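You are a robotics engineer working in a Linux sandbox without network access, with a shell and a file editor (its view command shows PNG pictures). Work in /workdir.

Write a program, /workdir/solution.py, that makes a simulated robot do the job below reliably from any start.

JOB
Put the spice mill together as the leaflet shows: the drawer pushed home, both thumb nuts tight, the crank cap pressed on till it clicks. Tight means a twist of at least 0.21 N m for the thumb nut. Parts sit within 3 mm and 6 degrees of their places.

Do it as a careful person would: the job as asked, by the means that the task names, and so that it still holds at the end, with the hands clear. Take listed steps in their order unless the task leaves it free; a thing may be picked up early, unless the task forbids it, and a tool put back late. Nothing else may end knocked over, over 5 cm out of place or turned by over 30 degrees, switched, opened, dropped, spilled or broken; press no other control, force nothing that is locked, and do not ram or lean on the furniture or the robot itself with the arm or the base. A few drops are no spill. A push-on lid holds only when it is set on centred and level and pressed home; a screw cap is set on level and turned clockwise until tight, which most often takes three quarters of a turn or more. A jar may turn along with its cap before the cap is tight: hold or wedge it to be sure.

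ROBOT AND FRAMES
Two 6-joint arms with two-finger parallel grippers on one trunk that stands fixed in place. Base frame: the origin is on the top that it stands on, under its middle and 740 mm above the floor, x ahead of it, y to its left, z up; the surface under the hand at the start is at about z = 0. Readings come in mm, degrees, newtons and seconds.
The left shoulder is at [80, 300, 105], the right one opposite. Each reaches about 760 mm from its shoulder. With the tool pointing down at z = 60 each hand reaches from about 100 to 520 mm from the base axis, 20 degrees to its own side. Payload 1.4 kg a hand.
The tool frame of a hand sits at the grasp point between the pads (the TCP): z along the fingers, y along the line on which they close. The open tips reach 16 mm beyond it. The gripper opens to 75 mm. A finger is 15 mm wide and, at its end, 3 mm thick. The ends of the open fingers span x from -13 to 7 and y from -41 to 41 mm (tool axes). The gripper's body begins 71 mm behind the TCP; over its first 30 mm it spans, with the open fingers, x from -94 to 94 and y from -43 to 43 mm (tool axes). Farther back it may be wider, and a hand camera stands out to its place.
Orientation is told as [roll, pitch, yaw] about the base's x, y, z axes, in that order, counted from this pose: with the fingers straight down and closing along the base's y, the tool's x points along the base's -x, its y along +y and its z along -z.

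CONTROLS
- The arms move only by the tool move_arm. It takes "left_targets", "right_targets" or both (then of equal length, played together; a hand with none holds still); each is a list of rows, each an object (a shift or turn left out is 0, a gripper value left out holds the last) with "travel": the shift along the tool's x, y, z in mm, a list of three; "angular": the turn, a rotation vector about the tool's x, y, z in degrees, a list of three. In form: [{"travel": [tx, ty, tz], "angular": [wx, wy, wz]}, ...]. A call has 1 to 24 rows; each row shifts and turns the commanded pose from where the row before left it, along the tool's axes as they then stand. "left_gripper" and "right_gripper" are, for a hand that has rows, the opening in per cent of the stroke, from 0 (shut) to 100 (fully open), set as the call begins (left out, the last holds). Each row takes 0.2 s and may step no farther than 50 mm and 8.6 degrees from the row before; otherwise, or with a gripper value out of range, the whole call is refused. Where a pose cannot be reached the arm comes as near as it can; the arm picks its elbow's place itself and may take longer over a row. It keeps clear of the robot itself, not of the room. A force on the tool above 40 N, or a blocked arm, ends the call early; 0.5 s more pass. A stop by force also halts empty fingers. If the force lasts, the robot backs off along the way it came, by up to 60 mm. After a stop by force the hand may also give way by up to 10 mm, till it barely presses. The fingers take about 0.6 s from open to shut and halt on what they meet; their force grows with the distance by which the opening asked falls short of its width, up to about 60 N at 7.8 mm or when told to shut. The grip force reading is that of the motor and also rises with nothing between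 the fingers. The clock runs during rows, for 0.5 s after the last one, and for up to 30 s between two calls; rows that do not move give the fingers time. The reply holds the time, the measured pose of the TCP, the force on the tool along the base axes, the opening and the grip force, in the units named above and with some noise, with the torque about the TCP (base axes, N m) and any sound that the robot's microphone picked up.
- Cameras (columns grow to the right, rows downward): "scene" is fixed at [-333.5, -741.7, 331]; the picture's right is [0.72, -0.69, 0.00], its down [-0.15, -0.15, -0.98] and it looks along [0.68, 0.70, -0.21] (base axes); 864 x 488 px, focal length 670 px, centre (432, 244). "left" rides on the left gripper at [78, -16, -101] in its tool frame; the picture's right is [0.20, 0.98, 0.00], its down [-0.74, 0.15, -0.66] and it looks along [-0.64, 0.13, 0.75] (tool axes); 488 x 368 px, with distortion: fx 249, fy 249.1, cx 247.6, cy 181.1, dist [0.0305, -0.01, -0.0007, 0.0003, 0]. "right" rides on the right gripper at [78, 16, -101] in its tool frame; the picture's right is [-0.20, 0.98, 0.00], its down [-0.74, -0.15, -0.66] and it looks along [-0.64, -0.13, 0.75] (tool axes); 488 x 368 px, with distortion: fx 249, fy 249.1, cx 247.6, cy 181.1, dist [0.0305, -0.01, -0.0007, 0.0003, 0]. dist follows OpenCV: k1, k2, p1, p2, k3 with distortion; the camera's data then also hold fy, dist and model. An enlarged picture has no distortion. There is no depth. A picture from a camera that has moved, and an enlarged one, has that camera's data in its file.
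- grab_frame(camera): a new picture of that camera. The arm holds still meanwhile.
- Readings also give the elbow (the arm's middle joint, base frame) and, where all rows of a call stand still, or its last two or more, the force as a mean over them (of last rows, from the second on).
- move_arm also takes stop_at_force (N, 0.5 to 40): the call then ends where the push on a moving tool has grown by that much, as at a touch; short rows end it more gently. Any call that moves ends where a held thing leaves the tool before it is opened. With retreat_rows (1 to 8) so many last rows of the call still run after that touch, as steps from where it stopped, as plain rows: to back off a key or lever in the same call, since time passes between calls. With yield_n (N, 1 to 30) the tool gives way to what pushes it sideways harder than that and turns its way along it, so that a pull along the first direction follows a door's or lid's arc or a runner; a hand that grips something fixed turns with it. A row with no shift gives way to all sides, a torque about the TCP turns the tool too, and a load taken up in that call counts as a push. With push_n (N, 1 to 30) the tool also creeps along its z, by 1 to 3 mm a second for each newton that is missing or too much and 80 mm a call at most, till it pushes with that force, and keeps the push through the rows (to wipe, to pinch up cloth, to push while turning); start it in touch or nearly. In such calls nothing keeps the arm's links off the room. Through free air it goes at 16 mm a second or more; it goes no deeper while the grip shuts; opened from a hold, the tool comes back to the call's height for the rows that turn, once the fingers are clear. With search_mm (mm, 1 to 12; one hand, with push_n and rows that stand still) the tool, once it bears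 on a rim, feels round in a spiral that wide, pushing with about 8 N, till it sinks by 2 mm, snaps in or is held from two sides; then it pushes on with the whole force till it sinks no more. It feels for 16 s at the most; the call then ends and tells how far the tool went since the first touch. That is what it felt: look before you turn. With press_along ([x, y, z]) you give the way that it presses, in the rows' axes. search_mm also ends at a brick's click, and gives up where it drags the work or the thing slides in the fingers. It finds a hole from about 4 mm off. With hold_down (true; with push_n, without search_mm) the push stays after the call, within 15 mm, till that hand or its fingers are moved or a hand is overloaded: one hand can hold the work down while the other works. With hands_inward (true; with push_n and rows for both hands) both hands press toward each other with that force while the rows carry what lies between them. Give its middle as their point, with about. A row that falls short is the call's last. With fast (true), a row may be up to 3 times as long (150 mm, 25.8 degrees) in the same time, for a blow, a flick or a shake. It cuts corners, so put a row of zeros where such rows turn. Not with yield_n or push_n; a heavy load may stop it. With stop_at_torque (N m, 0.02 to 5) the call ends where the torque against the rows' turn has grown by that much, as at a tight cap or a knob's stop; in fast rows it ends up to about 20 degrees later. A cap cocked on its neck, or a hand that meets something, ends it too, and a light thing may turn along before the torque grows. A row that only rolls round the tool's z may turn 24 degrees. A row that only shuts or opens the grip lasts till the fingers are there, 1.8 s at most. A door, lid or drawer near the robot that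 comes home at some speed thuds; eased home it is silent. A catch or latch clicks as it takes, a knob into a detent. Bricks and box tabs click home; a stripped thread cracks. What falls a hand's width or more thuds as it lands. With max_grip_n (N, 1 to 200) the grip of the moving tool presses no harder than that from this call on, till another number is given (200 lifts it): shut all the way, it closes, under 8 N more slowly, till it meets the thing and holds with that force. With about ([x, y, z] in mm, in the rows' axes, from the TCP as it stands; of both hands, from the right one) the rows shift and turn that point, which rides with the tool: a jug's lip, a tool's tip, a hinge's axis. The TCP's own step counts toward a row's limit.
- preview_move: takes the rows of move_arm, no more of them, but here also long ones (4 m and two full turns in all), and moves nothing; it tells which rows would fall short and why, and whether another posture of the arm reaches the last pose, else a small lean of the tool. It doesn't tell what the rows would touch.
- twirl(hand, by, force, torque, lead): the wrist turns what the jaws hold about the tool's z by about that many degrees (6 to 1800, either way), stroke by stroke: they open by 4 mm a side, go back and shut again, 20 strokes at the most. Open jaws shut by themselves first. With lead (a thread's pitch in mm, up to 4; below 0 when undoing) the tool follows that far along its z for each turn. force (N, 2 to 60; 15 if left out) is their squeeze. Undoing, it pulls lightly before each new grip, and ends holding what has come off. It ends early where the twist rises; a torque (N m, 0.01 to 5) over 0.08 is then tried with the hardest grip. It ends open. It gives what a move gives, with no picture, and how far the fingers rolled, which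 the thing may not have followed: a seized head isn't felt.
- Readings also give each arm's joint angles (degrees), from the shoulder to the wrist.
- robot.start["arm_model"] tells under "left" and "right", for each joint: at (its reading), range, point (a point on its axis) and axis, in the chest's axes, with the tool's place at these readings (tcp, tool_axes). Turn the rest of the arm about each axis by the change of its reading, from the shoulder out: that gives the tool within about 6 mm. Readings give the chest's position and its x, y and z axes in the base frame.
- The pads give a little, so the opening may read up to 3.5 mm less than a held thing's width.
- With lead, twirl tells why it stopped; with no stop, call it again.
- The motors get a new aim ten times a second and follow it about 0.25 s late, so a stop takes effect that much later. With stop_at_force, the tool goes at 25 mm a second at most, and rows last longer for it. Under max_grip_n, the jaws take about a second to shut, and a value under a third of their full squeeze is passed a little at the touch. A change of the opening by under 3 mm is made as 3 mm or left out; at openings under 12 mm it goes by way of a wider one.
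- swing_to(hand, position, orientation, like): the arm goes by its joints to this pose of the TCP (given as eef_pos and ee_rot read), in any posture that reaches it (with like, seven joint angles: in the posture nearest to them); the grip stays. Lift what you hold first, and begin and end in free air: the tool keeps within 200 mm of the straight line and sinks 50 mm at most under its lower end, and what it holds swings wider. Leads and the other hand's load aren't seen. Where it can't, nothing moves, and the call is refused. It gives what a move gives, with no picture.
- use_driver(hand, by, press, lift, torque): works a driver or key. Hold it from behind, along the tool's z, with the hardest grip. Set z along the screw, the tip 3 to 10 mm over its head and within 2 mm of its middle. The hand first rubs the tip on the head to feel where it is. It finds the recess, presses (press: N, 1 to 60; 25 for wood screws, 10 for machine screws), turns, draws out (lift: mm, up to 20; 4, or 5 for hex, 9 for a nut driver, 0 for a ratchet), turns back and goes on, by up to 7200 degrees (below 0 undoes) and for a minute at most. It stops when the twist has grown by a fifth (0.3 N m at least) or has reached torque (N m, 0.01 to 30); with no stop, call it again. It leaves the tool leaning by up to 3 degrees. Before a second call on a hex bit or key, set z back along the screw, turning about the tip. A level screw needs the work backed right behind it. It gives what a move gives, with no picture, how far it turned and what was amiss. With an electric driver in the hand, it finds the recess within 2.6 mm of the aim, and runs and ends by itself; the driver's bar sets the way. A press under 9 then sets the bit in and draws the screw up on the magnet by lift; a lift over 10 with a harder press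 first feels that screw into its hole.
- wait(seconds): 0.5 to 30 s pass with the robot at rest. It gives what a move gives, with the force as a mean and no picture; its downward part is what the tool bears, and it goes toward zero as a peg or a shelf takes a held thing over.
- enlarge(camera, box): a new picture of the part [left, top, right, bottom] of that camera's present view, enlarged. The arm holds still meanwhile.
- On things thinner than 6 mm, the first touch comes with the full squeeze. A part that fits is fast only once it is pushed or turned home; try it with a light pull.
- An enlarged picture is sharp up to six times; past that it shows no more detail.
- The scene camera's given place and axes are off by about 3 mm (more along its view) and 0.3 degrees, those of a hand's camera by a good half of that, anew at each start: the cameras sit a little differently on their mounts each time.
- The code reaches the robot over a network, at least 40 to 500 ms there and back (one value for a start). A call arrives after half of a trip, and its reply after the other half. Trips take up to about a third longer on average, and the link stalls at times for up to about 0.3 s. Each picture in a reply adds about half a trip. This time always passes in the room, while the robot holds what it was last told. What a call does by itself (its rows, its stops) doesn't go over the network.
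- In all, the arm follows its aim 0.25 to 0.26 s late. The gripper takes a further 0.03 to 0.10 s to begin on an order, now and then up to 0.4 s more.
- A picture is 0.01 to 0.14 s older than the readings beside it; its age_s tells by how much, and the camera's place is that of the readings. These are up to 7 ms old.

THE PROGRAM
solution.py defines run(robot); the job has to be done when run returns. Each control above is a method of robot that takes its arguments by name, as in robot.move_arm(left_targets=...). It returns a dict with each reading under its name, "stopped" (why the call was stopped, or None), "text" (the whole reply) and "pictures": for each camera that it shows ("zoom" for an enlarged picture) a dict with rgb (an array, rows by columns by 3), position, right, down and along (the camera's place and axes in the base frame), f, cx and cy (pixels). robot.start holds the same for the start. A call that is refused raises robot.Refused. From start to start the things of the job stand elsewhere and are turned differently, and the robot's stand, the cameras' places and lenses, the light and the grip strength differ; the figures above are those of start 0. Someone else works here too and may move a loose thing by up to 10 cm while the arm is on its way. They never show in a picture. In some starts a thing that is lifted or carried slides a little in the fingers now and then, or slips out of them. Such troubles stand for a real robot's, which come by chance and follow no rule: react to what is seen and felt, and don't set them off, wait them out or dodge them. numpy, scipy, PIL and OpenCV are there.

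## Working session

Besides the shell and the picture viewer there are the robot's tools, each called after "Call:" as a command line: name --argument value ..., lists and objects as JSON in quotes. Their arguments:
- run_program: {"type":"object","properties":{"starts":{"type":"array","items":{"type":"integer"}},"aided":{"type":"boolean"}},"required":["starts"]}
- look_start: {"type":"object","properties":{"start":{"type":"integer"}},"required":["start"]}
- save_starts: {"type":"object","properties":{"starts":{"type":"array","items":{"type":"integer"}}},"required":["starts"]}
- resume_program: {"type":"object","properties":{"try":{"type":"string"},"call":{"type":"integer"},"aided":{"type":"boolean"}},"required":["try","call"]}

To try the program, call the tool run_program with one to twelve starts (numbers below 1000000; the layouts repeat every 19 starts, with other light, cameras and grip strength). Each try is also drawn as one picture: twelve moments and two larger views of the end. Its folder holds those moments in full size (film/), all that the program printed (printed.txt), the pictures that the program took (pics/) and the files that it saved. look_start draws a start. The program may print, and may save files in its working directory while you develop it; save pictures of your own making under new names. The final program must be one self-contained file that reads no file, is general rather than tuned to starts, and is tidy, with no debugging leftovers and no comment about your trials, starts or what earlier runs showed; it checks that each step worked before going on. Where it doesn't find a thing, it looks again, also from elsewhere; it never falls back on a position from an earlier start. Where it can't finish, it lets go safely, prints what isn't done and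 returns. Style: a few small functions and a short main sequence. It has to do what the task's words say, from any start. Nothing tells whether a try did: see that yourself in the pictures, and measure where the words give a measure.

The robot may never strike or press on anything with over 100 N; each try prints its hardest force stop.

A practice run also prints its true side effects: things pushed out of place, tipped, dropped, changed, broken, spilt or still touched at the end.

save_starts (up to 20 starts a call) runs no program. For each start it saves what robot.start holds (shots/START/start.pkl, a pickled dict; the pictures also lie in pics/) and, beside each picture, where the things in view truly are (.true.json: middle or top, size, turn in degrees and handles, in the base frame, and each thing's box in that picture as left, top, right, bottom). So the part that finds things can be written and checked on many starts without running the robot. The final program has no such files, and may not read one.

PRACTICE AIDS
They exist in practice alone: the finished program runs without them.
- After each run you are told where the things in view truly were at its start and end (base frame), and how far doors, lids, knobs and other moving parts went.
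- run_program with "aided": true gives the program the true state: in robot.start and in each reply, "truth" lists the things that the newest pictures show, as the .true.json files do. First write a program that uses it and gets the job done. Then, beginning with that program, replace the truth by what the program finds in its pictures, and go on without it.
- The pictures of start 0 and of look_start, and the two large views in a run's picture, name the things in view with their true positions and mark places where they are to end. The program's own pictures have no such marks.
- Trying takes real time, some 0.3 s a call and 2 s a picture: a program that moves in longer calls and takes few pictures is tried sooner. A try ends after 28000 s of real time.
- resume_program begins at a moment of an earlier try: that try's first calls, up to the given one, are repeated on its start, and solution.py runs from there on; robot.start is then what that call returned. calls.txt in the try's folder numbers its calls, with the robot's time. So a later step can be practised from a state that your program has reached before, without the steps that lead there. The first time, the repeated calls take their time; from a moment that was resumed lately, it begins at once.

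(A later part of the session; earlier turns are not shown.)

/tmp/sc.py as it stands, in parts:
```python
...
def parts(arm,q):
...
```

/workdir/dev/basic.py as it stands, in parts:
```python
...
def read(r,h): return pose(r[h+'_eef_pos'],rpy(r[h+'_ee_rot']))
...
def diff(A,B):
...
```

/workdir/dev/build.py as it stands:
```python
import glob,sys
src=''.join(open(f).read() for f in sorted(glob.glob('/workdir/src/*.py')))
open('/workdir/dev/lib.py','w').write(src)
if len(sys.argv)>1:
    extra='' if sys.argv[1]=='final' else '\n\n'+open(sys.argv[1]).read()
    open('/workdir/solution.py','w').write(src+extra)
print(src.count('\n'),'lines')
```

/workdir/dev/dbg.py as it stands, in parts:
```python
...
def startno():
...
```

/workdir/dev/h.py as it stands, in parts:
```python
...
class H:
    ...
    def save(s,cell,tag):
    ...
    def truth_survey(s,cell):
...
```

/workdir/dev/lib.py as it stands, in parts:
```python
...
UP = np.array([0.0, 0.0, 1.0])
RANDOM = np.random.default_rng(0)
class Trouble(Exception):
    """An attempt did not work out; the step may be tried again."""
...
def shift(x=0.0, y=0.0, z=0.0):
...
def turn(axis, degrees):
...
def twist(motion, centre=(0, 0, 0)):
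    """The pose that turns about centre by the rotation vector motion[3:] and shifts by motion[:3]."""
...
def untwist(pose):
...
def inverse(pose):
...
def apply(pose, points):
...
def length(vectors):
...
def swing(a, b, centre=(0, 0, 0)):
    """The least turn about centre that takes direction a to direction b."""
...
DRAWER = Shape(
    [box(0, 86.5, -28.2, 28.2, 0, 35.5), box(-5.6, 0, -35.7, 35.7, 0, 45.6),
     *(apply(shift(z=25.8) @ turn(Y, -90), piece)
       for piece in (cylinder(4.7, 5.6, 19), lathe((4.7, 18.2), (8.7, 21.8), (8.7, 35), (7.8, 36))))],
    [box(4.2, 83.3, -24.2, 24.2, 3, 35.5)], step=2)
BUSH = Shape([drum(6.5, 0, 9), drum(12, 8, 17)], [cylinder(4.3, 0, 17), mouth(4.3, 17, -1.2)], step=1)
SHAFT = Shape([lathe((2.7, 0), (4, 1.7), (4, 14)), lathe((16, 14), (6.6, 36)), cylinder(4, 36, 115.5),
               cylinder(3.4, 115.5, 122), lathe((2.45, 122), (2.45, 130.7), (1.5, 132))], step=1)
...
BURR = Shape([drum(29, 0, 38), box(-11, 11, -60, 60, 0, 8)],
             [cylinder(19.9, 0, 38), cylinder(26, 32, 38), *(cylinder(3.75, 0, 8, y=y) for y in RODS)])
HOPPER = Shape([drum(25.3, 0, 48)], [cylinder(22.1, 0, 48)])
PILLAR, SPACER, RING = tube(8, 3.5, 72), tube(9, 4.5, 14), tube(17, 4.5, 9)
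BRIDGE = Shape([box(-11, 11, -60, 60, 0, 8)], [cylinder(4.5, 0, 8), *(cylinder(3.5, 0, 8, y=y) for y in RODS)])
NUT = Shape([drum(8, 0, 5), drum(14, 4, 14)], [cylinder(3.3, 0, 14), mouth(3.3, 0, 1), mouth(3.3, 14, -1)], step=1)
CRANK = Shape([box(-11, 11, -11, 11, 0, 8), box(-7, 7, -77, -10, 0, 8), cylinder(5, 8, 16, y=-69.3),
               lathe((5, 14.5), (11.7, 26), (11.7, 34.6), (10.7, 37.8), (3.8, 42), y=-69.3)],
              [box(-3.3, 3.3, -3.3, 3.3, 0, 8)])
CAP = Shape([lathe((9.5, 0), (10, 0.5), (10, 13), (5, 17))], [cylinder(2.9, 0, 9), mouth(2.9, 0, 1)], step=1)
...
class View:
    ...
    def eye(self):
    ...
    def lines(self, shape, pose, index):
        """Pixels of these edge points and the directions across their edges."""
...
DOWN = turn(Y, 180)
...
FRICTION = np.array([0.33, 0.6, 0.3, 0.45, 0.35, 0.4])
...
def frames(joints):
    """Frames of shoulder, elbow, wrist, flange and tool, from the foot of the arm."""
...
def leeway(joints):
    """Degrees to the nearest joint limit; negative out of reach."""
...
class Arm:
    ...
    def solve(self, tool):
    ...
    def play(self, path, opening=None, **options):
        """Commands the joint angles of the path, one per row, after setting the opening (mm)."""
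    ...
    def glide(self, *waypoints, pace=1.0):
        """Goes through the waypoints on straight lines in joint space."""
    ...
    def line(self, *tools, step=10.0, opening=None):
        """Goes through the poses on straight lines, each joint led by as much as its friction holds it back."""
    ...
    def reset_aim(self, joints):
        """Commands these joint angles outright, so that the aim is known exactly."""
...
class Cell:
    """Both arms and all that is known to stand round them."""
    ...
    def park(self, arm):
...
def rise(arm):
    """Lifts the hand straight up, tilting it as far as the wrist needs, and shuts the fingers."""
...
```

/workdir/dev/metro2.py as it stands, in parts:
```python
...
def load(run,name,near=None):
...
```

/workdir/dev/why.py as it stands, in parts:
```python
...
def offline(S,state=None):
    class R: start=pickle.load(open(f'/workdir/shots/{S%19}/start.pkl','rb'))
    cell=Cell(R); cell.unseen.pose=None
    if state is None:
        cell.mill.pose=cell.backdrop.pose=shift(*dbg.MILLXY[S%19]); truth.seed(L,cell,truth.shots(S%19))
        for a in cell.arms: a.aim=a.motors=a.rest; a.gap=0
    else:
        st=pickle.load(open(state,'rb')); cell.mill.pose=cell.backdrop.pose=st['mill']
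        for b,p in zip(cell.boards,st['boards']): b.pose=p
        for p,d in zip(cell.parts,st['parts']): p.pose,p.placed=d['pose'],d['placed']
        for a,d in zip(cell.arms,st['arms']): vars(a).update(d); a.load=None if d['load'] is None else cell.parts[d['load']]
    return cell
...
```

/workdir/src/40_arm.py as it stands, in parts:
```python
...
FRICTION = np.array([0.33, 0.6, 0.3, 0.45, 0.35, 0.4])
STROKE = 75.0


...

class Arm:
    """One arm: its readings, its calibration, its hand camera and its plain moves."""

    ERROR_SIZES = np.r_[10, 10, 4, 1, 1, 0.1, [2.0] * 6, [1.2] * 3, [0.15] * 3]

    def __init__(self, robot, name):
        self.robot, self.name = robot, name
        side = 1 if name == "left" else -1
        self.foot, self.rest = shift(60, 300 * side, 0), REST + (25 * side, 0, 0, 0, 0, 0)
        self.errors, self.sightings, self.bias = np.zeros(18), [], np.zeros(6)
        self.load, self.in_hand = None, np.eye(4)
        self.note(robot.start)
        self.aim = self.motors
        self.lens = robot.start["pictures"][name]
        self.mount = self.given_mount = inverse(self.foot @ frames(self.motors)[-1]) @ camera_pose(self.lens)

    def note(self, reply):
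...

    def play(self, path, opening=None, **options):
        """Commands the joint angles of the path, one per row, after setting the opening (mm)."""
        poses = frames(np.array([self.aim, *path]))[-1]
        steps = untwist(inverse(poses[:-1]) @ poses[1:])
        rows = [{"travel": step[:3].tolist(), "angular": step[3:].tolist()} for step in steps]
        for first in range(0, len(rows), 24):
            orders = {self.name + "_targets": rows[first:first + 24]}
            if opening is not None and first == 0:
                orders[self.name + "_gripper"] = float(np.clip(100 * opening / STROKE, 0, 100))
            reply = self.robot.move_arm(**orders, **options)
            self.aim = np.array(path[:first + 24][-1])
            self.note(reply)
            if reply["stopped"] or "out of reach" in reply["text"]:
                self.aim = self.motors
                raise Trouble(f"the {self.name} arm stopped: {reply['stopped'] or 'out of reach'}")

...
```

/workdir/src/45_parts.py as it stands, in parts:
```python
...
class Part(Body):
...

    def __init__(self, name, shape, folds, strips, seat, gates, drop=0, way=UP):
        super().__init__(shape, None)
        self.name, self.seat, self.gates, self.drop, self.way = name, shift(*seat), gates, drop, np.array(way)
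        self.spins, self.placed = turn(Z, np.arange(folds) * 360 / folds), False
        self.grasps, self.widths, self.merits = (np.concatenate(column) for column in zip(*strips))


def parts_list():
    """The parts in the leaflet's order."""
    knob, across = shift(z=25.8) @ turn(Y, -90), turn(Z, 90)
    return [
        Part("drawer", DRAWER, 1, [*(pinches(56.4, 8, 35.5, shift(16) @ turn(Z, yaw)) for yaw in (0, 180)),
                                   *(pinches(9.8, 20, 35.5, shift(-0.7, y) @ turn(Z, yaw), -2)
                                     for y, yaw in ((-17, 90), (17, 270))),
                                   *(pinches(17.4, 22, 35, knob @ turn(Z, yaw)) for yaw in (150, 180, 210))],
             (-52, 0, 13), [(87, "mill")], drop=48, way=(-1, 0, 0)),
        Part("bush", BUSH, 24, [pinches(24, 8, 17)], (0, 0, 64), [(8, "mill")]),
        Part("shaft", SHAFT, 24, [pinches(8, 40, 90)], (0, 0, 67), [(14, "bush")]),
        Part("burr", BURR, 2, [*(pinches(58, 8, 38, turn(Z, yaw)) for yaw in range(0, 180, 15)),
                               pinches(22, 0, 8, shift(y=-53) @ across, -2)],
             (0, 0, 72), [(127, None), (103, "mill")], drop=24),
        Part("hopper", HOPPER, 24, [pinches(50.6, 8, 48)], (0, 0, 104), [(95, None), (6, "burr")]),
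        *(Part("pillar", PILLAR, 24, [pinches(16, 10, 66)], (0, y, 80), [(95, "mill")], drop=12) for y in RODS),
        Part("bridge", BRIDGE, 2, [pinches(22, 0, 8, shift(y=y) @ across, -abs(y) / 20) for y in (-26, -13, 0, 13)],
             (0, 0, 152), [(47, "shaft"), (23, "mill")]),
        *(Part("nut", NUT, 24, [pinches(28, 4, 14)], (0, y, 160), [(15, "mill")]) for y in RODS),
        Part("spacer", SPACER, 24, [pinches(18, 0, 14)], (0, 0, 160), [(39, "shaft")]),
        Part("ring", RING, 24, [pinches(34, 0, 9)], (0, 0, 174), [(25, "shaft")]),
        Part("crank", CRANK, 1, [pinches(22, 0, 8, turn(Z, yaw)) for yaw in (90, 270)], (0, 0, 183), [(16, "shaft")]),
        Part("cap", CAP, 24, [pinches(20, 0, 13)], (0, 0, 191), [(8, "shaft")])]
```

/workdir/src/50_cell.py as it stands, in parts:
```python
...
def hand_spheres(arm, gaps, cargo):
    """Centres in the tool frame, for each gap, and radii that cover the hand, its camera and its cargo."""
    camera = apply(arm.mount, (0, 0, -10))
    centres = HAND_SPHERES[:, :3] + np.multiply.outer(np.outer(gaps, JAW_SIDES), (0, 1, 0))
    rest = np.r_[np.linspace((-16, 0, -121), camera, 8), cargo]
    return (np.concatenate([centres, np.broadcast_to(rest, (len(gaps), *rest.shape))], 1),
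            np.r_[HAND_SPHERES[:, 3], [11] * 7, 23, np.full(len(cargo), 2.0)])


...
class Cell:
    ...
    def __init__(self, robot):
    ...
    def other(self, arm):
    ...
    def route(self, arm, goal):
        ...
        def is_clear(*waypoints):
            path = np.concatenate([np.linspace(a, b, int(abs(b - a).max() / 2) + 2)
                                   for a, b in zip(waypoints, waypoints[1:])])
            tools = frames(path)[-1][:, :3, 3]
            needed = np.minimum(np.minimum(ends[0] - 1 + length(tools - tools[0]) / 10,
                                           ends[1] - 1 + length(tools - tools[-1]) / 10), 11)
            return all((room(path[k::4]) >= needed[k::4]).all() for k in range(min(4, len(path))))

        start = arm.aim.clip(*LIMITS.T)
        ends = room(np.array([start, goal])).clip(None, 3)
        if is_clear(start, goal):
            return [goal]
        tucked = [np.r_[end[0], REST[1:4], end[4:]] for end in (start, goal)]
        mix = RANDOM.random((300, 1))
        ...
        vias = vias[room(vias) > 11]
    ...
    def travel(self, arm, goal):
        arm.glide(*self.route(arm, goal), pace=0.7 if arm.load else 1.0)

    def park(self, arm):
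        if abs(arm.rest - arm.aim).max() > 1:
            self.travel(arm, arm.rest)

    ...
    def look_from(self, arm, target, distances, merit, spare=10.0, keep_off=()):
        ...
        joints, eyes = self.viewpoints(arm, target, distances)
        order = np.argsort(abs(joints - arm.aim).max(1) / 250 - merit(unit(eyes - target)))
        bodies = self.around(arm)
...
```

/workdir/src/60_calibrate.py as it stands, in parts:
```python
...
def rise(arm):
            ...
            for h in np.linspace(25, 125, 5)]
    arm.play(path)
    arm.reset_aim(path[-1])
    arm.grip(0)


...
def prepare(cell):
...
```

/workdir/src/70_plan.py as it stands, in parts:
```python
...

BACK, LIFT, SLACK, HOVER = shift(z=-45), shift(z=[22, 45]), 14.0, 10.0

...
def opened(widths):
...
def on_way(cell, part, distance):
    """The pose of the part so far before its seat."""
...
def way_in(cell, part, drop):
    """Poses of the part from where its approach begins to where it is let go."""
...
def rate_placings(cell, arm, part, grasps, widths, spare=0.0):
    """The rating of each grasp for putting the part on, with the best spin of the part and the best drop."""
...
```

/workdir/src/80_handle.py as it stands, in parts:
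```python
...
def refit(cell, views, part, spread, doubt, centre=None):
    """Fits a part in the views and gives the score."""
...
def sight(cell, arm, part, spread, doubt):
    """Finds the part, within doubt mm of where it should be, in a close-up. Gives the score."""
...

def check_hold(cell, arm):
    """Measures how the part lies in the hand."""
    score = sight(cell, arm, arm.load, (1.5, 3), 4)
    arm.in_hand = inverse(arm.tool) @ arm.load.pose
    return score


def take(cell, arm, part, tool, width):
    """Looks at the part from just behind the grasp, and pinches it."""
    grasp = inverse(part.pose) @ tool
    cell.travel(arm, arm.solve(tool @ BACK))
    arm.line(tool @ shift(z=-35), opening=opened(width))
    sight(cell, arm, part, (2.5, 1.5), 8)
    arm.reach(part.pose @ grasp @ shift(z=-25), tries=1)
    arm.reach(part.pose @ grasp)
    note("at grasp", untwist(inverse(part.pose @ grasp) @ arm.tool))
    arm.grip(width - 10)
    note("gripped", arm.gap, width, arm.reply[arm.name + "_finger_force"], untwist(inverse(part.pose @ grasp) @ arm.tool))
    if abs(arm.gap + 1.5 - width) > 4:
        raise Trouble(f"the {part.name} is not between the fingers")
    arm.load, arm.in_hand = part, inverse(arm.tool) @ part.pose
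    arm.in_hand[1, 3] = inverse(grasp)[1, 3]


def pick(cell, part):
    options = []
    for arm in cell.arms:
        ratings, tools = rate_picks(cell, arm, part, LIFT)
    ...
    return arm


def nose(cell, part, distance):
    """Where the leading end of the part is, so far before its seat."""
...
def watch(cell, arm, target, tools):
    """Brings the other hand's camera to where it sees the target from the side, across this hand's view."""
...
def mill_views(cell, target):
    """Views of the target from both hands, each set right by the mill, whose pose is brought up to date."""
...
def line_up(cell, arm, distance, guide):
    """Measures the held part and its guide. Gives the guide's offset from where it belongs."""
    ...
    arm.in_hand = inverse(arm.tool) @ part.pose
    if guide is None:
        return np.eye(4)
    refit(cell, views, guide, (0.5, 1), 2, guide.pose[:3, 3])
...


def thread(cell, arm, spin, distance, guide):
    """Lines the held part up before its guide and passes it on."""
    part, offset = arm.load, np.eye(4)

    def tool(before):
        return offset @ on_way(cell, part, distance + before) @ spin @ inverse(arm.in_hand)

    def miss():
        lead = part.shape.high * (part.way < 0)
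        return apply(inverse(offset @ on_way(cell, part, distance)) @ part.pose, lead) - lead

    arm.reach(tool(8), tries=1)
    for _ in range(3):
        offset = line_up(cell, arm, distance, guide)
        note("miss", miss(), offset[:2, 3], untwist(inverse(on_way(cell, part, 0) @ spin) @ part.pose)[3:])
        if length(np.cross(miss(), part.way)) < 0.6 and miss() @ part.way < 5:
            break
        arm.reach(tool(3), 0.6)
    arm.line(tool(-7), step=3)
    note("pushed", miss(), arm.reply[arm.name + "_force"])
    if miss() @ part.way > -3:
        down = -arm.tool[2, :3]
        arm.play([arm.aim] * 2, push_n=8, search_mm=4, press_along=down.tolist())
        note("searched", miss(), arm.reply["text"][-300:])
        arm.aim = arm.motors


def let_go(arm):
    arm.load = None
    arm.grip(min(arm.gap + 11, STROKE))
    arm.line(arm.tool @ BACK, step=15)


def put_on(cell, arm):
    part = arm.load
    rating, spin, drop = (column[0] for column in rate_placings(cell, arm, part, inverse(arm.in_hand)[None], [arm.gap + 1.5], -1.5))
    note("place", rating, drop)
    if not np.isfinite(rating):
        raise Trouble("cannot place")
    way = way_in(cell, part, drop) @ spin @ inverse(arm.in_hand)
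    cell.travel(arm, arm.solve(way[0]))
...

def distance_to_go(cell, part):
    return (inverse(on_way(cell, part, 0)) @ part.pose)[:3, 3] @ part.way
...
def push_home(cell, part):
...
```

```bash
cd /workdir; cat > dev/t7.py <<'E'
def run(robot):
    import sys,pickle; sys.path.insert(0,'/workdir/dev')
    import dbg
    cell=Cell(robot); cell.unseen.pose=None
    for a in cell.arms: rise(a)
    for a in cell.arms: cell.park(a)
    arm=cell.arms[dbg.startno()%2]; s=np.sign(arm.foot[1,3]); log=[]; n=arm.name
    def rec(tag,q): log.append(dict(tag=tag,q=q,aim=arm.aim,motors=arm.motors,joints=arm.joints,r={k:v for k,v in arm.reply.items() if k!='pictures'}))
    pats={'B':np.array([2,-1.7,1.45,-1.2,1,-.8,0]),'C':np.repeat([1.8,-1.5,1.2,-1,.8,0],2),'D':np.array([1.2,-1.2,1.2,-1.2,1.2,-1.2,1,-1,0]),'E':np.array([3,-2.6,2.2,-1.9,1.6,-1.4,1.2,-1,.8,-.6,0])}
    for k in range(9):
        T=shift(RANDOM.uniform(330,400),s*RANDOM.uniform(-20,200),RANDOM.uniform(260,290))@turn(Z,-s*RANDOM.uniform(0,60))@turn(Y,-RANDOM.uniform(45,60))@DOWN@turn(Z,RANDOM.uniform(-20,20))
        q=arm.solve(T)
        if leeway(q)<6: continue
        arm.glide(q); arm.reset_aim(q)
        for tag in 'ABCDE':
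            for rep in range(2):
                arm.glide(arm.solve(shift(*RANDOM.normal(size=3)*6)@T)) if rep==0 else None
                if tag=='A': arm.bias=np.zeros(6); arm.line(T)
                else: arm.play([(arm.aim+q)/2,q,*(q+np.outer(pats[tag],FRICTION))])
                rec(f'{tag}{rep}',q)
    cell.park(arm)
    for yaw,tilt,roll in ((-50,40,0),(-10,40,0),(-85,40,30)):
        T=shift(215,s*60,60)@turn(Z,s*yaw)@turn(Y,-tilt)@DOWN@turn(Z,roll)
        try:
            arm.glide(arm.solve(shift(z=70)@T),arm.solve(T))
            for z in (20,0,-15,-30,-45,-30,-15,60):
                q=arm.solve(shift(z=z-60)@T); arm.play([*np.linspace(arm.aim,q,5)[1:],*(q+np.outer(pats['B'],FRICTION)),q,q,q]); rec('press',q)
        except Trouble as e: print(e)
    pickle.dump((n,log),open('data.pkl','wb'))
E
python3 dev/build.py dev/t7.py
```

```text
1149 lines
```

Call:
run_program --starts '[4,17]'

```text
start 4: the program crashed; ended at 70 s after 41 calls; force stops 0; side effects: none; picture: runs/020_start4/film.png
truly, at the start (base frame, mm): spice drawer middle [243.0, 359.0, 35.0], turned -159.0 degrees; brass bush middle [209.0, 224.0, 9.0], turned -64.0 degrees; burr shaft middle [499.0, 265.0, 78.0], turned -157.0 degrees; ring burr middle [480.0, 366.0, 31.0], turned -146.0 degrees; copper hopper middle [493.0, 197.0, 36.0], turned 156.0 degrees; black pillar middle [473.0, -310.0, 48.0], turned -90.0 degrees; black pillar middle [473.0, -370.0, 48.0], turned -90.0 degrees; bridge bar middle [273.0, -260.0, 24.0], turned -90.0 degrees; white spacer middle [326.0, -274.0, 19.0], turned 159.0 degrees; red grind ring middle [196.0, -417.0, 5.0], turned -156.0 degrees; mill crank middle [408.0, -250.0, 41.0], turned -90.0 degrees; thumb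 nut middle [495.0, -419.0, 13.0], turned -170.0 degrees; thumb nut middle [427.0, -325.0, 19.0], turned -168.0 degrees; red crank cap middle [341.0, -172.0, 21.0], turned -168.0 degrees; cream burr board middle [372.0, 311.0, 14.0], turned -92.0 degrees; cream parts board middle [373.0, -290.0, 13.0], turned -90.0 degrees
truly, at the end (base frame, mm): spice drawer middle [243.0, 359.0, 35.0], turned -159.0 degrees; brass bush middle [209.0, 224.0, 9.0], turned -64.0 degrees; burr shaft middle [499.0, 265.0, 78.0], turned -157.0 degrees; ring burr middle [480.0, 366.0, 31.0], turned -146.0 degrees; copper hopper middle [493.0, 197.0, 36.0], turned 156.0 degrees; black pillar middle [473.0, -310.0, 48.0], turned -90.0 degrees; black pillar middle [473.0, -370.0, 48.0], turned -90.0 degrees; bridge bar middle [273.0, -260.0, 24.0], turned -90.0 degrees; white spacer middle [326.0, -274.0, 19.0], turned 159.0 degrees; red grind ring middle [196.0, -417.0, 5.0], turned -156.0 degrees; mill crank middle [408.0, -250.0, 41.0], turned -90.0 degrees; thumb nut middle [495.0, -419.0, 13.0], turned -170.0 degrees; thumb nut middle [427.0, -325.0, 19.0], turned -168.0 degrees; red crank cap middle [341.0, -172.0, 21.0], turned -168.0 degrees; mill body middle [371.0, 10.0, 87.0], turned -90.0 degrees; cream parts board middle [373.0, -290.0, 13.0], turned -90.0 degrees
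Traceback (most recent call last):
  File "solution.py", line 1170, in run
    else: arm.play([(arm.aim+q)/2,q,*(q+np.outer(pats[tag],FRICTION))])
          ~~~~~~~~^^^^^^^^^^^^^^^^^^^^^^^^^^^^^^^^^^^^^^^^^^^^^^^^^^^^^
  File "solution.py", line 536, in play
    reply = self.robot.move_arm(**orders, **options)
Refused: row 4 steps farther than a row can; nothing moved

start 17: the program crashed; ended at 38 s after 24 calls; force stops 0; side effects: none; picture: runs/020_start17/film.png
truly, at the start (base frame, mm): spice drawer middle [315.0, 380.0, 35.0], turned -119.0 degrees; brass bush middle [205.0, 239.0, 9.0], turned 84.0 degrees; burr shaft middle [359.0, 125.0, 42.0], turned -177.0 degrees; ring burr middle [460.0, 290.0, 31.0], turned 160.0 degrees; copper hopper middle [484.0, 196.0, 36.0], turned 153.0 degrees; black pillar middle [473.0, -310.0, 48.0], turned -90.0 degrees; black pillar middle [473.0, -370.0, 48.0], turned -90.0 degrees; bridge bar middle [273.0, -260.0, 24.0], turned -90.0 degrees; white spacer middle [418.0, -341.0, 19.0], turned -173.0 degrees; red grind ring middle [168.0, -425.0, 5.0], turned 132.0 degrees; mill crank middle [408.0, -250.0, 41.0], turned -90.0 degrees; thumb nut middle [340.0, -176.0, 19.0], turned -158.0 degrees; thumb nut middle [452.0, -182.0, 19.0], turned -19.0 degrees; red crank cap middle [371.0, -248.0, 21.0], turned 175.0 degrees; cream burr board middle [378.0, 307.0, 14.0], turned -92.0 degrees; cream parts board middle [373.0, -290.0, 13.0], turned -90.0 degrees
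truly, at the end (base frame, mm): spice drawer middle [315.0, 380.0, 35.0], turned -119.0 degrees; brass bush middle [205.0, 239.0, 9.0], turned 84.0 degrees; burr shaft middle [359.0, 125.0, 42.0], turned -177.0 degrees; ring burr middle [460.0, 290.0, 31.0], turned 160.0 degrees; copper hopper middle [484.0, 196.0, 36.0], turned 153.0 degrees; black pillar middle [473.0, -310.0, 48.0], turned -90.0 degrees; black pillar middle [473.0, -370.0, 48.0], turned -90.0 degrees; bridge bar middle [273.0, -260.0, 24.0], turned -90.0 degrees; white spacer middle [418.0, -341.0, 19.0], turned -173.0 degrees; red grind ring middle [168.0, -425.0, 5.0], turned 132.0 degrees; mill crank middle [408.0, -250.0, 41.0], turned -90.0 degrees; thumb nut middle [340.0, -176.0, 19.0], turned -158.0 degrees; thumb nut middle [452.0, -182.0, 19.0], turned -19.0 degrees; red crank cap middle [371.0, -248.0, 21.0], turned 175.0 degrees; mill body middle [371.0, 10.0, 87.0], turned -90.0 degrees; mill leaflet middle [648.0, -13.0, 133.0], turned -90.0 degrees
Traceback (most recent call last):
  File "solution.py", line 1170, in run
    else: arm.play([(arm.aim+q)/2,q,*(q+np.outer(pats[tag],FRICTION))])
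          ~~~~~~~~^^^^^^^^^^^^^^^^^^^^^^^^^^^^^^^^^^^^^^^^^^^^^^^^^^^^^
  File "solution.py", line 536, in play
    reply = self.robot.move_arm(**orders, **options)
Refused: row 4 steps farther than a row can; nothing moved
```

```bash
cd /workdir; sed -i "s/np.outer(pats\[tag\],FRICTION)/np.outer(pats[tag],FRICTION*(1,1,-1,-1,1,1))/; s/np.outer(pats\['B'\],FRICTION)/np.outer(pats['B'],FRICTION*(1,1,-1,-1,1,1))/" dev/t7.py; sed -i "s/for k in range(9):/for k in range(8):/" dev/t7.py; python3 dev/build.py dev/t7.py
```

```text
1149 lines
```

Call:
run_program --starts '[4,17]'

```text
start 4: the program ran to its end; ended at 303 s after 157 calls; force stops 3, the hardest at 50 N; side effects: none; picture: runs/021_start4/film.png
truly, at the start (base frame, mm): spice drawer middle [243.0, 359.0, 35.0], turned -159.0 degrees; brass bush middle [209.0, 224.0, 9.0], turned -64.0 degrees; burr shaft middle [499.0, 265.0, 78.0], turned -157.0 degrees; ring burr middle [480.0, 366.0, 31.0], turned -146.0 degrees; copper hopper middle [493.0, 197.0, 36.0], turned 156.0 degrees; black pillar middle [473.0, -310.0, 48.0], turned -90.0 degrees; black pillar middle [473.0, -370.0, 48.0], turned -90.0 degrees; bridge bar middle [273.0, -260.0, 24.0], turned -90.0 degrees; white spacer middle [326.0, -274.0, 19.0], turned 159.0 degrees; red grind ring middle [196.0, -417.0, 5.0], turned -156.0 degrees; mill crank middle [408.0, -250.0, 41.0], turned -90.0 degrees; thumb nut middle [495.0, -419.0, 13.0], turned -170.0 degrees; thumb nut middle [427.0, -325.0, 19.0], turned -168.0 degrees; red crank cap middle [341.0, -172.0, 21.0], turned -168.0 degrees; cream burr board middle [372.0, 311.0, 14.0], turned -92.0 degrees; cream parts board middle [373.0, -290.0, 13.0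], turned -90.0 degrees
truly, at the end (base frame, mm): spice drawer middle [243.0, 359.0, 35.0], turned -159.0 degrees; brass bush middle [209.0, 224.0, 9.0], turned -64.0 degrees; burr shaft middle [499.0, 265.0, 78.0], turned -157.0 degrees; ring burr middle [480.0, 366.0, 31.0], turned -146.0 degrees; copper hopper middle [493.0, 197.0, 36.0], turned 156.0 degrees; black pillar middle [473.0, -310.0, 48.0], turned -90.0 degrees; black pillar middle [473.0, -370.0, 48.0], turned -90.0 degrees; bridge bar middle [273.0, -260.0, 24.0], turned -90.0 degrees; white spacer middle [326.0, -274.0, 19.0], turned 159.0 degrees; red grind ring middle [196.0, -417.0, 5.0], turned -156.0 degrees; mill crank middle [408.0, -250.0, 41.0], turned -90.0 degrees; thumb nut middle [495.0, -419.0, 13.0], turned -170.0 degrees; thumb nut middle [427.0, -325.0, 19.0], turned -168.0 degrees; red crank cap middle [341.0, -172.0, 21.0], turned -168.0 degrees; mill body middle [371.0, 10.0, 87.0], turned -90.0 degrees; cream burr board middle [372.0, 311.0, 14.0], turned -92.0 degrees
the left arm stopped: stopped in row 4 (left hand): the force on the tool passed its limit at 49 N (the readings are from after the stop); the commanded pose is now the measured one
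the left arm stopped: stopped in row 6 (left hand): the force on the tool passed its limit at 41 N (the readings are from after the stop); the commanded pose is now the measured one
the left arm stopped: stopped in row 3 (left hand): the force on the tool passed its limit at 50 N (the readings are from after the stop); the commanded pose is now the measured one

start 17: the program ran to its end; ended at 308 s after 157 calls; force stops 3, the hardest at 48 N; side effects: none; picture: runs/021_start17/film.png
truly, at the start (base frame, mm): spice drawer middle [315.0, 380.0, 35.0], turned -119.0 degrees; brass bush middle [205.0, 239.0, 9.0], turned 84.0 degrees; burr shaft middle [359.0, 125.0, 42.0], turned -177.0 degrees; ring burr middle [460.0, 290.0, 31.0], turned 160.0 degrees; copper hopper middle [484.0, 196.0, 36.0], turned 153.0 degrees; black pillar middle [473.0, -310.0, 48.0], turned -90.0 degrees; black pillar middle [473.0, -370.0, 48.0], turned -90.0 degrees; bridge bar middle [273.0, -260.0, 24.0], turned -90.0 degrees; white spacer middle [418.0, -341.0, 19.0], turned -173.0 degrees; red grind ring middle [168.0, -425.0, 5.0], turned 132.0 degrees; mill crank middle [408.0, -250.0, 41.0], turned -90.0 degrees; thumb nut middle [340.0, -176.0, 19.0], turned -158.0 degrees; thumb nut middle [452.0, -182.0, 19.0], turned -19.0 degrees; red crank cap middle [371.0, -248.0, 21.0], turned 175.0 degrees; cream burr board middle [378.0, 307.0, 14.0], turned -92.0 degrees; cream parts board middle [373.0, -290.0, 13.0], turned -90.0 degrees
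truly, at the end (base frame, mm): spice drawer middle [315.0, 380.0, 35.0], turned -119.0 degrees; brass bush middle [205.0, 239.0, 9.0], turned 84.0 degrees; burr shaft middle [359.0, 125.0, 42.0], turned -177.0 degrees; ring burr middle [460.0, 290.0, 31.0], turned 160.0 degrees; copper hopper middle [484.0, 196.0, 36.0], turned 153.0 degrees; black pillar middle [473.0, -310.0, 48.0], turned -90.0 degrees; black pillar middle [473.0, -370.0, 48.0], turned -90.0 degrees; bridge bar middle [273.0, -260.0, 24.0], turned -90.0 degrees; white spacer middle [418.0, -341.0, 19.0], turned -173.0 degrees; red grind ring middle [168.0, -425.0, 5.0], turned 132.0 degrees; mill crank middle [408.0, -250.0, 41.0], turned -90.0 degrees; thumb nut middle [340.0, -176.0, 19.0], turned -158.0 degrees; thumb nut middle [452.0, -182.0, 19.0], turned -19.0 degrees; red crank cap middle [371.0, -248.0, 21.0], turned 175.0 degrees; mill body middle [371.0, 10.0, 87.0], turned -90.0 degrees; cream parts board middle [373.0, -290.0, 13.0], turned -90.0 degrees
the right arm stopped: stopped in row 3 (right hand): the force on the tool passed its limit at 44 N (the readings are from after the stop); the commanded pose is now the measured one
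the right arm stopped: stopped in row 4 (right hand): the force on the tool passed its limit at 48 N (the readings are from after the stop); the commanded pose is now the measured one
the right arm stopped: stopped in row 4 (right hand): the force on the tool passed its limit at 44 N (the readings are from after the stop); the commanded pose is now the measured one
```

```bash
cd /workdir; cat > /tmp/j2.py <<'E'
import sys,pickle,glob; sys.path.insert(0,'/workdir/dev')
from lib import *
np.set_printoptions(precision=2,suppress=True,linewidth=220)
for f in sorted(glob.glob('/workdir/runs/021_*/data.pkl')):
    n,log=pickle.load(open(f,'rb')); print(n)
    for tag in sorted({l['tag'] for l in log}-{'press'}):
        L=[l for l in log if l['tag']==tag]
        e=np.array([l['q']-l['joints'] for l in L]); m=e.mean(0)
        c=np.array([frames(l['joints']+m)[-1][:3,3]-frames(l['q'])[-1][:3,3] for l in L])
        print(tag,len(L),'mean',m,'sd',e.std(0),'cart sd',np.sqrt((c**2).mean(0)))
    for l in log:
        if l['tag']=='press': print(l['q']-l['motors'],l['r'][n+'_eef_pos'],l['r'].get(n+'_mean force'),l['r'][n+'_ft_torque'])
E
python3 /tmp/j2.py
```

```text
right
A0 8 mean [-0.02  0.11 -0.22  0.01  0.01  0.  ] sd [0.23 0.14 0.42 0.19 0.19 0.11] cart sd [1.19 0.93 1.81]
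A1 8 mean [-0.04 -0.01 -0.13 -0.    0.03  0.04] sd [0.15 0.18 0.32 0.16 0.18 0.07] cart sd [0.65 0.86 1.29]
B0 8 mean [-0.07 -0.08  0.02 -0.09 -0.01 -0.02] sd [0.19 0.15 0.18 0.28 0.15 0.09] cart sd [0.9  0.96 0.91]
B1 8 mean [-0.18 -0.07 -0.03 -0.02  0.02  0.03] sd [0.22 0.19 0.24 0.28 0.11 0.16] cart sd [1.11 0.79 0.61]
C0 8 mean [-0.15 -0.05 -0.1   0.    0.07 -0.05] sd [0.26 0.22 0.36 0.17 0.13 0.13] cart sd [1.12 1.52 1.35]
C1 8 mean [-0.   -0.02 -0.14  0.09 -0.06 -0.03] sd [0.19 0.27 0.35 0.13 0.12 0.1 ] cart sd [1.38 0.92 1.46]
D0 8 mean [-0.06 -0.01 -0.08 -0.04  0.02  0.03] sd [0.21 0.23 0.3  0.28 0.16 0.17] cart sd [0.76 1.01 0.81]
D1 8 mean [ 0.   -0.1   0.01 -0.14  0.01  0.03] sd [0.15 0.14 0.2  0.26 0.07 0.12] cart sd [0.86 0.92 0.54]
E0 8 mean [-0.05  0.02  0.01 -0.04  0.04 -0.05] sd [0.22 0.14 0.4  0.21 0.14 0.11] cart sd [1.23 1.02 1.38]
E1 8 mean [-0.09 -0.05  0.   -0.08  0.05  0.03] sd [0.28 0.21 0.25 0.23 0.19 0.21] cart sd [1.28 1.5  0.9 ]
[-0.42  0.67  0.82 -1.05  0.02  0.2 ] [215.8, -54.8, 28.9] [-1.19, -1.04, 3.81] [-0.07, 0.05, 0.02]
[-0.52  4.26  2.53 -5.94  0.14  0.23] [214.9, -56.0, 24.9] [-12.12, -16.39, 30.63] [-0.25, 0.16, 0.01]
[-0.3   0.3   0.62 -1.31 -0.11  0.03] [214.6, -57.7, 25.6] [-2.86, -0.78, 7.43] [-0.11, 0.07, 0.0]
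[-1.3   3.09  2.17 -5.36  1.25 -1.09] [213.4, -58.9, 22.3] [-11.87, -6.3, 25.08] [-0.17, 0.13, -0.01]
[ 0.07  0.17  0.27 -0.29 -0.46  0.4 ] [216.2, -56.6, 25.2] [0.05, -2.27, 4.13] [-0.05, 0.01, -0.01]
[ 1.06  2.99  2.02 -4.65 -1.9   1.29] [216.1, -57.3, 22.0] [-0.96, -14.82, 24.4] [-0.24, 0.15, 0.03]
left
A0 8 mean [-0.08 -0.1   0.09 -0.14  0.1   0.1 ] sd [0.13 0.18 0.46 0.31 0.14 0.17] cart sd [0.78 0.48 2.54]
A1 8 mean [ 0.05 -0.03  0.02 -0.08  0.06 -0.  ] sd [0.18 0.12 0.25 0.18 0.17 0.08] cart sd [0.56 0.8  1.03]
B0 8 mean [-0.14 -0.1   0.03 -0.06  0.1   0.04] sd [0.2  0.1  0.15 0.12 0.14 0.07] cart sd [0.6  0.89 1.04]
B1 8 mean [-0.05 -0.15  0.09 -0.12  0.02 -0.03] sd [0.18 0.09 0.1  0.12 0.11 0.09] cart sd [0.83 1.   0.87]
C0 8 mean [ 0.12 -0.1  -0.1   0.08 -0.1  -0.07] sd [0.15 0.14 0.31 0.2  0.1  0.1 ] cart sd [0.66 0.99 1.26]
C1 8 mean [-0.03  0.01 -0.19  0.17 -0.02 -0.06] sd [0.18 0.13 0.24 0.21 0.17 0.16] cart sd [0.56 0.98 0.96]
D0 8 mean [-0.05 -0.13 -0.01 -0.04  0.01  0.06] sd [0.21 0.1  0.16 0.19 0.15 0.08] cart sd [0.77 0.97 0.51]
D1 8 mean [-0.16 -0.12  0.03 -0.08  0.14  0.14] sd [0.15 0.12 0.15 0.18 0.11 0.18] cart sd [0.53 0.96 0.65]
E0 8 mean [ 0.02 -0.06 -0.03 -0.02 -0.05  0.04] sd [0.24 0.1  0.29 0.1  0.14 0.09] cart sd [0.72 1.43 1.71]
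E1 8 mean [-0.05 -0.1  -0.01 -0.07  0.02  0.02] sd [0.19 0.18 0.28 0.19 0.12 0.1 ] cart sd [0.78 0.9  0.85]
[-0.22  0.15 -0.02 -0.05  0.32  0.09] [216.9, 57.8, 23.5] [-0.23, 0.25, 0.22] [-0.03, -0.01, -0.02]
[-0.09  2.89  1.62 -3.75 -0.05  0.07] [217.8, 57.1, 17.8] [-7.23, 9.87, 19.26] [0.16, 0.08, 0.01]
[-0.18 -0.63  0.03  0.12  0.18 -0.09] [216.7, 58.2, 20.0] [0.19, -0.24, -0.34] [-0.02, -0.01, 0.0]
[ 0.69  2.03  1.94 -3.78 -1.43  0.67] [217.4, 57.5, 18.4] [-7.93, 5.13, 17.27] [0.12, 0.06, 0.01]
[-0.02 -0.71  0.01  0.46 -0.11  0.04] [217.1, 57.1, 20.7] [-0.09, 0.11, 0.95] [0.05, -0.01, 0.03]
[-0.24  2.84  1.67 -4.07  0.39 -1.22] [215.6, 57.7, 16.9] [-6.84, 14.22, 24.82] [0.23, 0.19, -0.01]
```

```bash
cd /workdir; cat > /tmp/j3.py <<'E'
import sys,pickle,glob; sys.path.insert(0,'/workdir/dev')
from lib import *
np.set_printoptions(precision=2,suppress=True,linewidth=220)
def jac(q):
    T=frames(q)[-1]; P=frames(q+np.eye(6)*1e-3)[-1]
    return np.c_[(P[:,:3,3]-T[:3,3])/1e3,Rotation.from_matrix(P[:,:3,:3]@T[:3,:3].T).as_rotvec()]/np.radians(1e-3)
A=[];B=[]
for f in sorted(glob.glob('/workdir/runs/021_*/data.pkl')):
    n,log=pickle.load(open(f,'rb'))
    for l in log:
        r=l['r']; F=r.get(n+'_mean force',r[n+'_force']); tau=-jac(l['motors'])@np.r_[F,r[n+'_ft_torque']]
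        lag=l['q']-l['motors']
        if l['tag']=='press' and abs(lag).max()>2: print(lag,tau,tau/lag)
        A.append(lag);B.append(tau)
A=np.array(A);B=np.array(B); k=(A*B).sum(0)/(A*A).sum(0); print(k,np.degrees(k),(B-A*k).std(0))
E
python3 /tmp/j3.py
```

```text
[-0.52  4.26  2.53 -5.94  0.14  0.23] [-0.43  6.31  3.51 -0.72  0.06 -0.08] [ 0.83  1.48  1.39  0.12  0.41 -0.34]
[-1.3   3.09  2.17 -5.36  1.25 -1.09] [-1.89  5.45  3.58 -0.72  0.33 -0.27] [1.45 1.77 1.65 0.13 0.26 0.25]
[ 1.06  2.99  2.02 -4.65 -1.9   1.29] [ 2.05  5.16  3.34 -0.46 -0.37  0.18] [1.94 1.73 1.66 0.1  0.2  0.14]
[-0.09  2.89  1.62 -3.75 -0.05  0.07] [ 0.19  3.95  2.19 -0.33 -0.1   0.06] [-2.08  1.37  1.35  0.09  1.89  0.79]
[ 0.69  2.03  1.94 -3.78 -1.43  0.67] [ 1.11  3.73  2.16 -0.63 -0.37  0.23] [1.61 1.84 1.11 0.17 0.26 0.34]
[-0.24  2.84  1.67 -4.07  0.39 -1.22] [-0.55  4.97  2.8  -0.49  0.2  -0.21] [2.24 1.75 1.67 0.12 0.51 0.17]
[0.81 1.46 1.11 0.11 0.17 0.11] [46.17 83.44 63.7   6.15  9.67  6.28] [0.28 0.42 0.5  0.31 0.09 0.05]
```

```bash
cd /workdir
python3 - <<'E'
import re
p='/workdir/src/40_arm.py'; s=open(p).read()
s=s.replace('''STROKE = 75.0
''','''STIFFNESS = np.array([1.4, 1.4, 1.4, 0.175, 0.175, 0.175])
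STROKE = 75.0
''')
s=s.replace('''class Arm:
''','''def strain(joints, point, force):
    """How far the aims of the motors must lead for a force (N) at this point of the tool frame."""
    joints = np.asarray(joints)[..., None, :]
    rates = apply(frames(joints + np.eye(6) / 10)[-1], point) - apply(frames(joints)[-1], point)
    return np.degrees(rates @ force) / 100 / STIFFNESS


class Arm:
''')
s=s.replace("self.errors, self.sightings, self.bias = np.zeros(18), [], np.zeros(6)","self.errors, self.sightings = np.zeros(18), []")
s=s.replace("        self.aim = self.motors\n        self.lens","        self.aim = self.goal = self.motors\n        self.lens")
a=s.index("    def play(self"); 
s=s[:a]+'''    def send(self, aims, opening=None, **options):
        """Commands the joint angles, one row each, after setting the opening (mm)."""
        poses = frames(np.array([self.aim, *aims]))[-1]
        steps = untwist(inverse(poses[:-1]) @ poses[1:])
        rows = [{"travel": step[:3].tolist(), "angular": step[3:].tolist()} for step in steps]
        for first in range(0, len(rows), 24):
            orders = {self.name + "_targets": rows[first:first + 24]}
            if opening is not None and first == 0:
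                orders[self.name + "_gripper"] = float(np.clip(100 * opening / STROKE, 0, 100))
            reply = self.robot.move_arm(**orders, **options)
            self.aim = np.array(aims[:first + 24][-1])
            self.note(reply)
            if reply["stopped"] or "out of reach" in reply["text"]:
                self.aim = self.goal = self.motors
                raise Trouble(f"the {self.name} arm stopped: {reply['stopped'] or 'out of reach'}")

    def play(self, path, opening=None, push=(0, 0, 0), **options):
        """Follows the joint angles of the path, with aims that allow for friction, the load and a push (N)."""
        path = np.array(path)
        aims = path + FRICTION * np.tanh(np.diff([self.joints, *path], axis=0) / 0.1)
        if self.load:
            aims += strain(path, apply(self.in_hand, self.load.shape.middle), self.load.weight * UP + push)
        self.goal = path[-1]
        self.send([*np.linspace(self.aim, aims[0], int(abs(aims[0] - self.aim).max() / 3) + 3)[1:-1], *aims], opening, **options)

    def glide(self, *waypoints, pace=1.0):
        """Goes through the waypoints on straight lines in joint space."""
        path = [self.goal]
        for goal in waypoints:
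            line = np.linspace(path[-1], goal, 41)
            poses = frames(line)[-1]
            steps = untwist(inverse(poses[:-1]) @ poses[1:])
            rows = 40 * max(length(steps[:, :3]).max() / 33, length(steps[:, 3:]).max() / 6) / pace
            path += list(np.linspace(path[-1], goal, int(rows) + 2)[1:])
        self.play(path[1:])

    def line(self, *tools, step=10.0, **options):
        """Goes through the poses on straight lines."""
        poses = [self.tool]
        for tool in tools:
            start, way = poses[-1], untwist(inverse(poses[-1]) @ tool)
            rows = int(max(length(way[:3]), 3 * length(way[3:])) / step) + 1
            poses += [start @ twist(way * (k + 1) / rows) for k in range(rows)]
        path = self.solve(np.array(poses[1:]))
        if leeway(path).min() < -1:
            raise Trouble(f"the {self.name} arm cannot reach that far")
        self.play(path, **options)

    def reach(self, tool, tolerance=1.0, tries=3):
        """Goes straight to the pose through free air, and nudges till it is there."""
        for _ in range(tries):
            self.line(tool)
            if length(untwist(inverse(tool) @ self.tool) * (1, 1, 1, 0.5, 0.5, 0.5)) < tolerance:
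                return

    def reset_aim(self, joints):
        """Commands these joint angles outright, so that the aim is known exactly."""
        pose = self.foot @ frames(joints)[-1] @ DOWN
        angles = Rotation.from_matrix(pose[:3, :3]).as_euler("xyz", degrees=True)
        self.aim = self.goal = joints
        self.note(self.robot.swing_to(hand=self.name, position=pose[:3, 3].tolist(), orientation=angles.tolist()))

    def grip(self, opening, **options):
        self.send([self.aim] * 2, opening, **options)
'''
open(p,'w').write(s)
p='/workdir/src/50_cell.py'; s=open(p).read()
s=s.replace("start = arm.aim.clip","start = arm.goal.clip").replace("abs(arm.rest - arm.aim)","abs(arm.rest - arm.goal)").replace("abs(joints - arm.aim)","abs(joints - arm.goal)").replace("np.full(len(cargo), 2.0)","np.full(len(cargo), 4.0)").replace("pace=0.7 if","pace=0.8 if")
open(p,'w').write(s)
p='/workdir/src/60_calibrate.py'; s=open(p).read()
s=s.replace("    arm.play(path)\n","    arm.send(path)\n")
open(p,'w').write(s)
p='/workdir/src/70_plan.py'; s=open(p).read()
s=s.replace("14.0, 10.0","14.0, 18.0")
open(p,'w').write(s)
p='/workdir/src/45_parts.py'; s=open(p).read()
s=s.replace("def __init__(self, name, shape, folds,","def __init__(self, name, shape, weight, folds,").replace("        self.spins, self.placed =","        self.weight = weight\n        self.spins, self.placed =")
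for n,w in dict(DRAWER=0.5,BUSH=0.3,SHAFT=1.0,BURR=3.7,HOPPER=1.0,PILLAR=0.3,BRIDGE=1.0,NUT=0.4,SPACER=0.05,RING=0.1,CRANK=0.8,CAP=0.05).items():
    s=s.replace(f'", {n}, ',f'", {n}, {w}, ')
s=s.replace('[(127, None), (103, "mill")]','[(127, None), (103, "mill")]').replace('[(47, "shaft"), (23, "mill")]','[(47, "shaft"), (37, None), (30, None), (23, "mill")]').replace('[(39, "shaft")]','[(39, "shaft"), (29, None), (22, None)]').replace('[(25, "shaft")]','[(25, "shaft"), (15, None), (8, None)]').replace('[(16, "shaft")]','[(16, "shaft"), (6, None)]')
open(p,'w').write(s)

p='/workdir/src/80_handle.py'; s=open(p).read()
a=s.index("def take("); b=s.index("def pick(")
s=s[:a]+'''def take(cell, arm, part, tool, width):
    """Looks at the part from just behind the grasp and again between the open fingers, and pinches it."""
    grasp = inverse(part.pose) @ tool
    cell.travel(arm, arm.solve(tool @ BACK))
    arm.line(tool @ shift(z=-35), opening=opened(width))
    sight(cell, arm, part, (2.5, 1.5), 8)
    arm.line(part.pose @ grasp @ shift(z=-25), part.pose @ grasp)
    sight(cell, arm, part, (1.5, 1), 2)
    arm.reach(part.pose @ grasp, tries=4)
    note("at grasp", untwist(inverse(part.pose @ grasp) @ arm.tool), inverse(grasp)[:3, 3])
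    arm.grip(width - 10)
    note("gripped", arm.gap, width, arm.reply[arm.name + "_finger_force"], untwist(inverse(part.pose @ grasp) @ arm.tool))
    if abs(arm.gap + 1.5 - width) > 4:
        sight(cell, arm, part, (1.5, 1), 2)
        raise Trouble(f"the {part.name} is not between the fingers")
    arm.load, arm.in_hand = part, inverse(arm.tool) @ part.pose
    arm.in_hand[1, 3] = inverse(grasp)[1, 3]


'''+s[b:]
s=s.replace('''    check_hold(cell, arm)
    return arm
''','''    check_hold(cell, arm)
    per = strain(arm.goal, apply(arm.in_hand, part.shape.middle), UP)
    note("weight", part.name, part.weight + per @ (arm.goal - arm.joints) / (per @ per), arm.goal - arm.joints)
    return arm
''')
a=s.index("def thread("); b=s.index("def distance_to_go(")
s=s[:a]+'''def thread(cell, arm, spin, distance, guide):
    """Passes the held part over a guide: it lines up, if the guide is named, and hops about till it sinks."""
    part, offset, lead = arm.load, np.eye(4), arm.load.shape.high * (arm.load.way < 0)
    across = cell.mill.pose[:3, :3] @ swing(UP, part.way)[:3, :2]

    def tool(before, aside=np.zeros(2)):
        return shift(*across @ aside) @ offset @ on_way(cell, part, distance + before) @ spin @ inverse(arm.in_hand)

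    def miss():
        return apply(inverse(offset @ on_way(cell, part, distance)) @ part.pose, lead) - lead

    if miss() @ part.way < -2.5:
        return
    for hop in range(15):
        aside = 0.9 * np.sqrt(hop % 5 + hop // 5) * np.array([np.cos(2.4 * hop), np.sin(2.4 * hop)])
        if guide and hop % 5 == 0:
            arm.line(tool(6))
            offset = line_up(cell, arm, distance, guide)
            note("miss", miss(), offset[:2, 3], untwist(inverse(on_way(cell, part, 0) @ spin) @ part.pose)[3:])
            for _ in range(4):
                arm.line(tool(2.5))
                if length(np.cross(miss(), part.way)) < 0.8:
                    break
            note("lined", miss())
        arm.line(tool(2, aside), tool(-min(5.5, distance + 2), aside), step=2.5 if guide or hop else 6)
        note("hop", hop, distance, miss(), arm.reply[arm.name + "_force"])
        if miss() @ part.way < -2.5:
            return
    raise Trouble(f"the {part.name} does not go on")


def let_go(arm):
    arm.load = None
    arm.play([arm.joints] * 2, min(arm.gap + 11, STROKE))
    arm.line(arm.tool @ BACK, step=15)


def put_on(cell, arm):
    part = arm.load
    rating, spin, drop = (column[0] for column in rate_placings(cell, arm, part, inverse(arm.in_hand)[None], [arm.gap + 1.5], -1.5))
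    note("place", rating, drop)
    if not np.isfinite(rating):
        raise Trouble("cannot place")
    way = way_in(cell, part, drop) @ spin @ inverse(arm.in_hand)
    cell.travel(arm, arm.solve(way[0]))
    watch(cell, arm, nose(cell, part, max(distance for distance, name in part.gates if name)), [*way, way[-1] @ BACK])
    guides = {"mill": cell.mill, **{other.name: other for other in cell.parts}}
    for distance, name in part.gates:
        thread(cell, arm, spin, distance, guides.get(name))
    arm.line(on_way(cell, part, drop - 2) @ spin @ inverse(arm.in_hand), step=8)
    note("seated", untwist(inverse(on_way(cell, part, 0) @ spin) @ part.pose), arm.reply[arm.name + "_force"])
    let_go(arm)
    part.pose = on_way(cell, part, drop * (part.way[2] == 0)) @ spin
    score = refit(cell, mill_views(cell, part.middle), part, (1.5, 1.5), 3)
    note("result", untwist(inverse(on_way(cell, part, 0) @ spin) @ part.pose))
    if score < 0.3:
        raise Trouble("not seen in place")
    part.placed = True
    if distance_to_go(cell, part) > 2 and part.name == "drawer":
        push_home(cell, part)


'''+s[b:]
s=s.replace("    if guide is None:\n        return np.eye(4)","    if guide is cell.mill:\n        return np.eye(4)")
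open(p,'w').write(s)
E
cat > dev/t5.py <<'E'
def run(robot):
    import sys,traceback; sys.path.insert(0,'/workdir/dev')
    import h
    H=h.H(globals(),robot)
    cell=Cell(H.robot); prepare(cell); H.truth_survey(cell); H.save(cell,'0')
    for i,part in enumerate(cell.parts[:8]):
        try:
            put_on(cell,pick(cell,part))
        except Trouble as e:
            note('TROUBLE',e); break
        H.save(cell,str(i+1))
E
python3 dev/build.py dev/t5.py; sed -i 's/for a in cell.arms: a.aim=a.motors=a.rest/for a in cell.arms: a.aim=a.goal=a.motors=a.rest/' dev/why.py
```

```text
1174 lines
```

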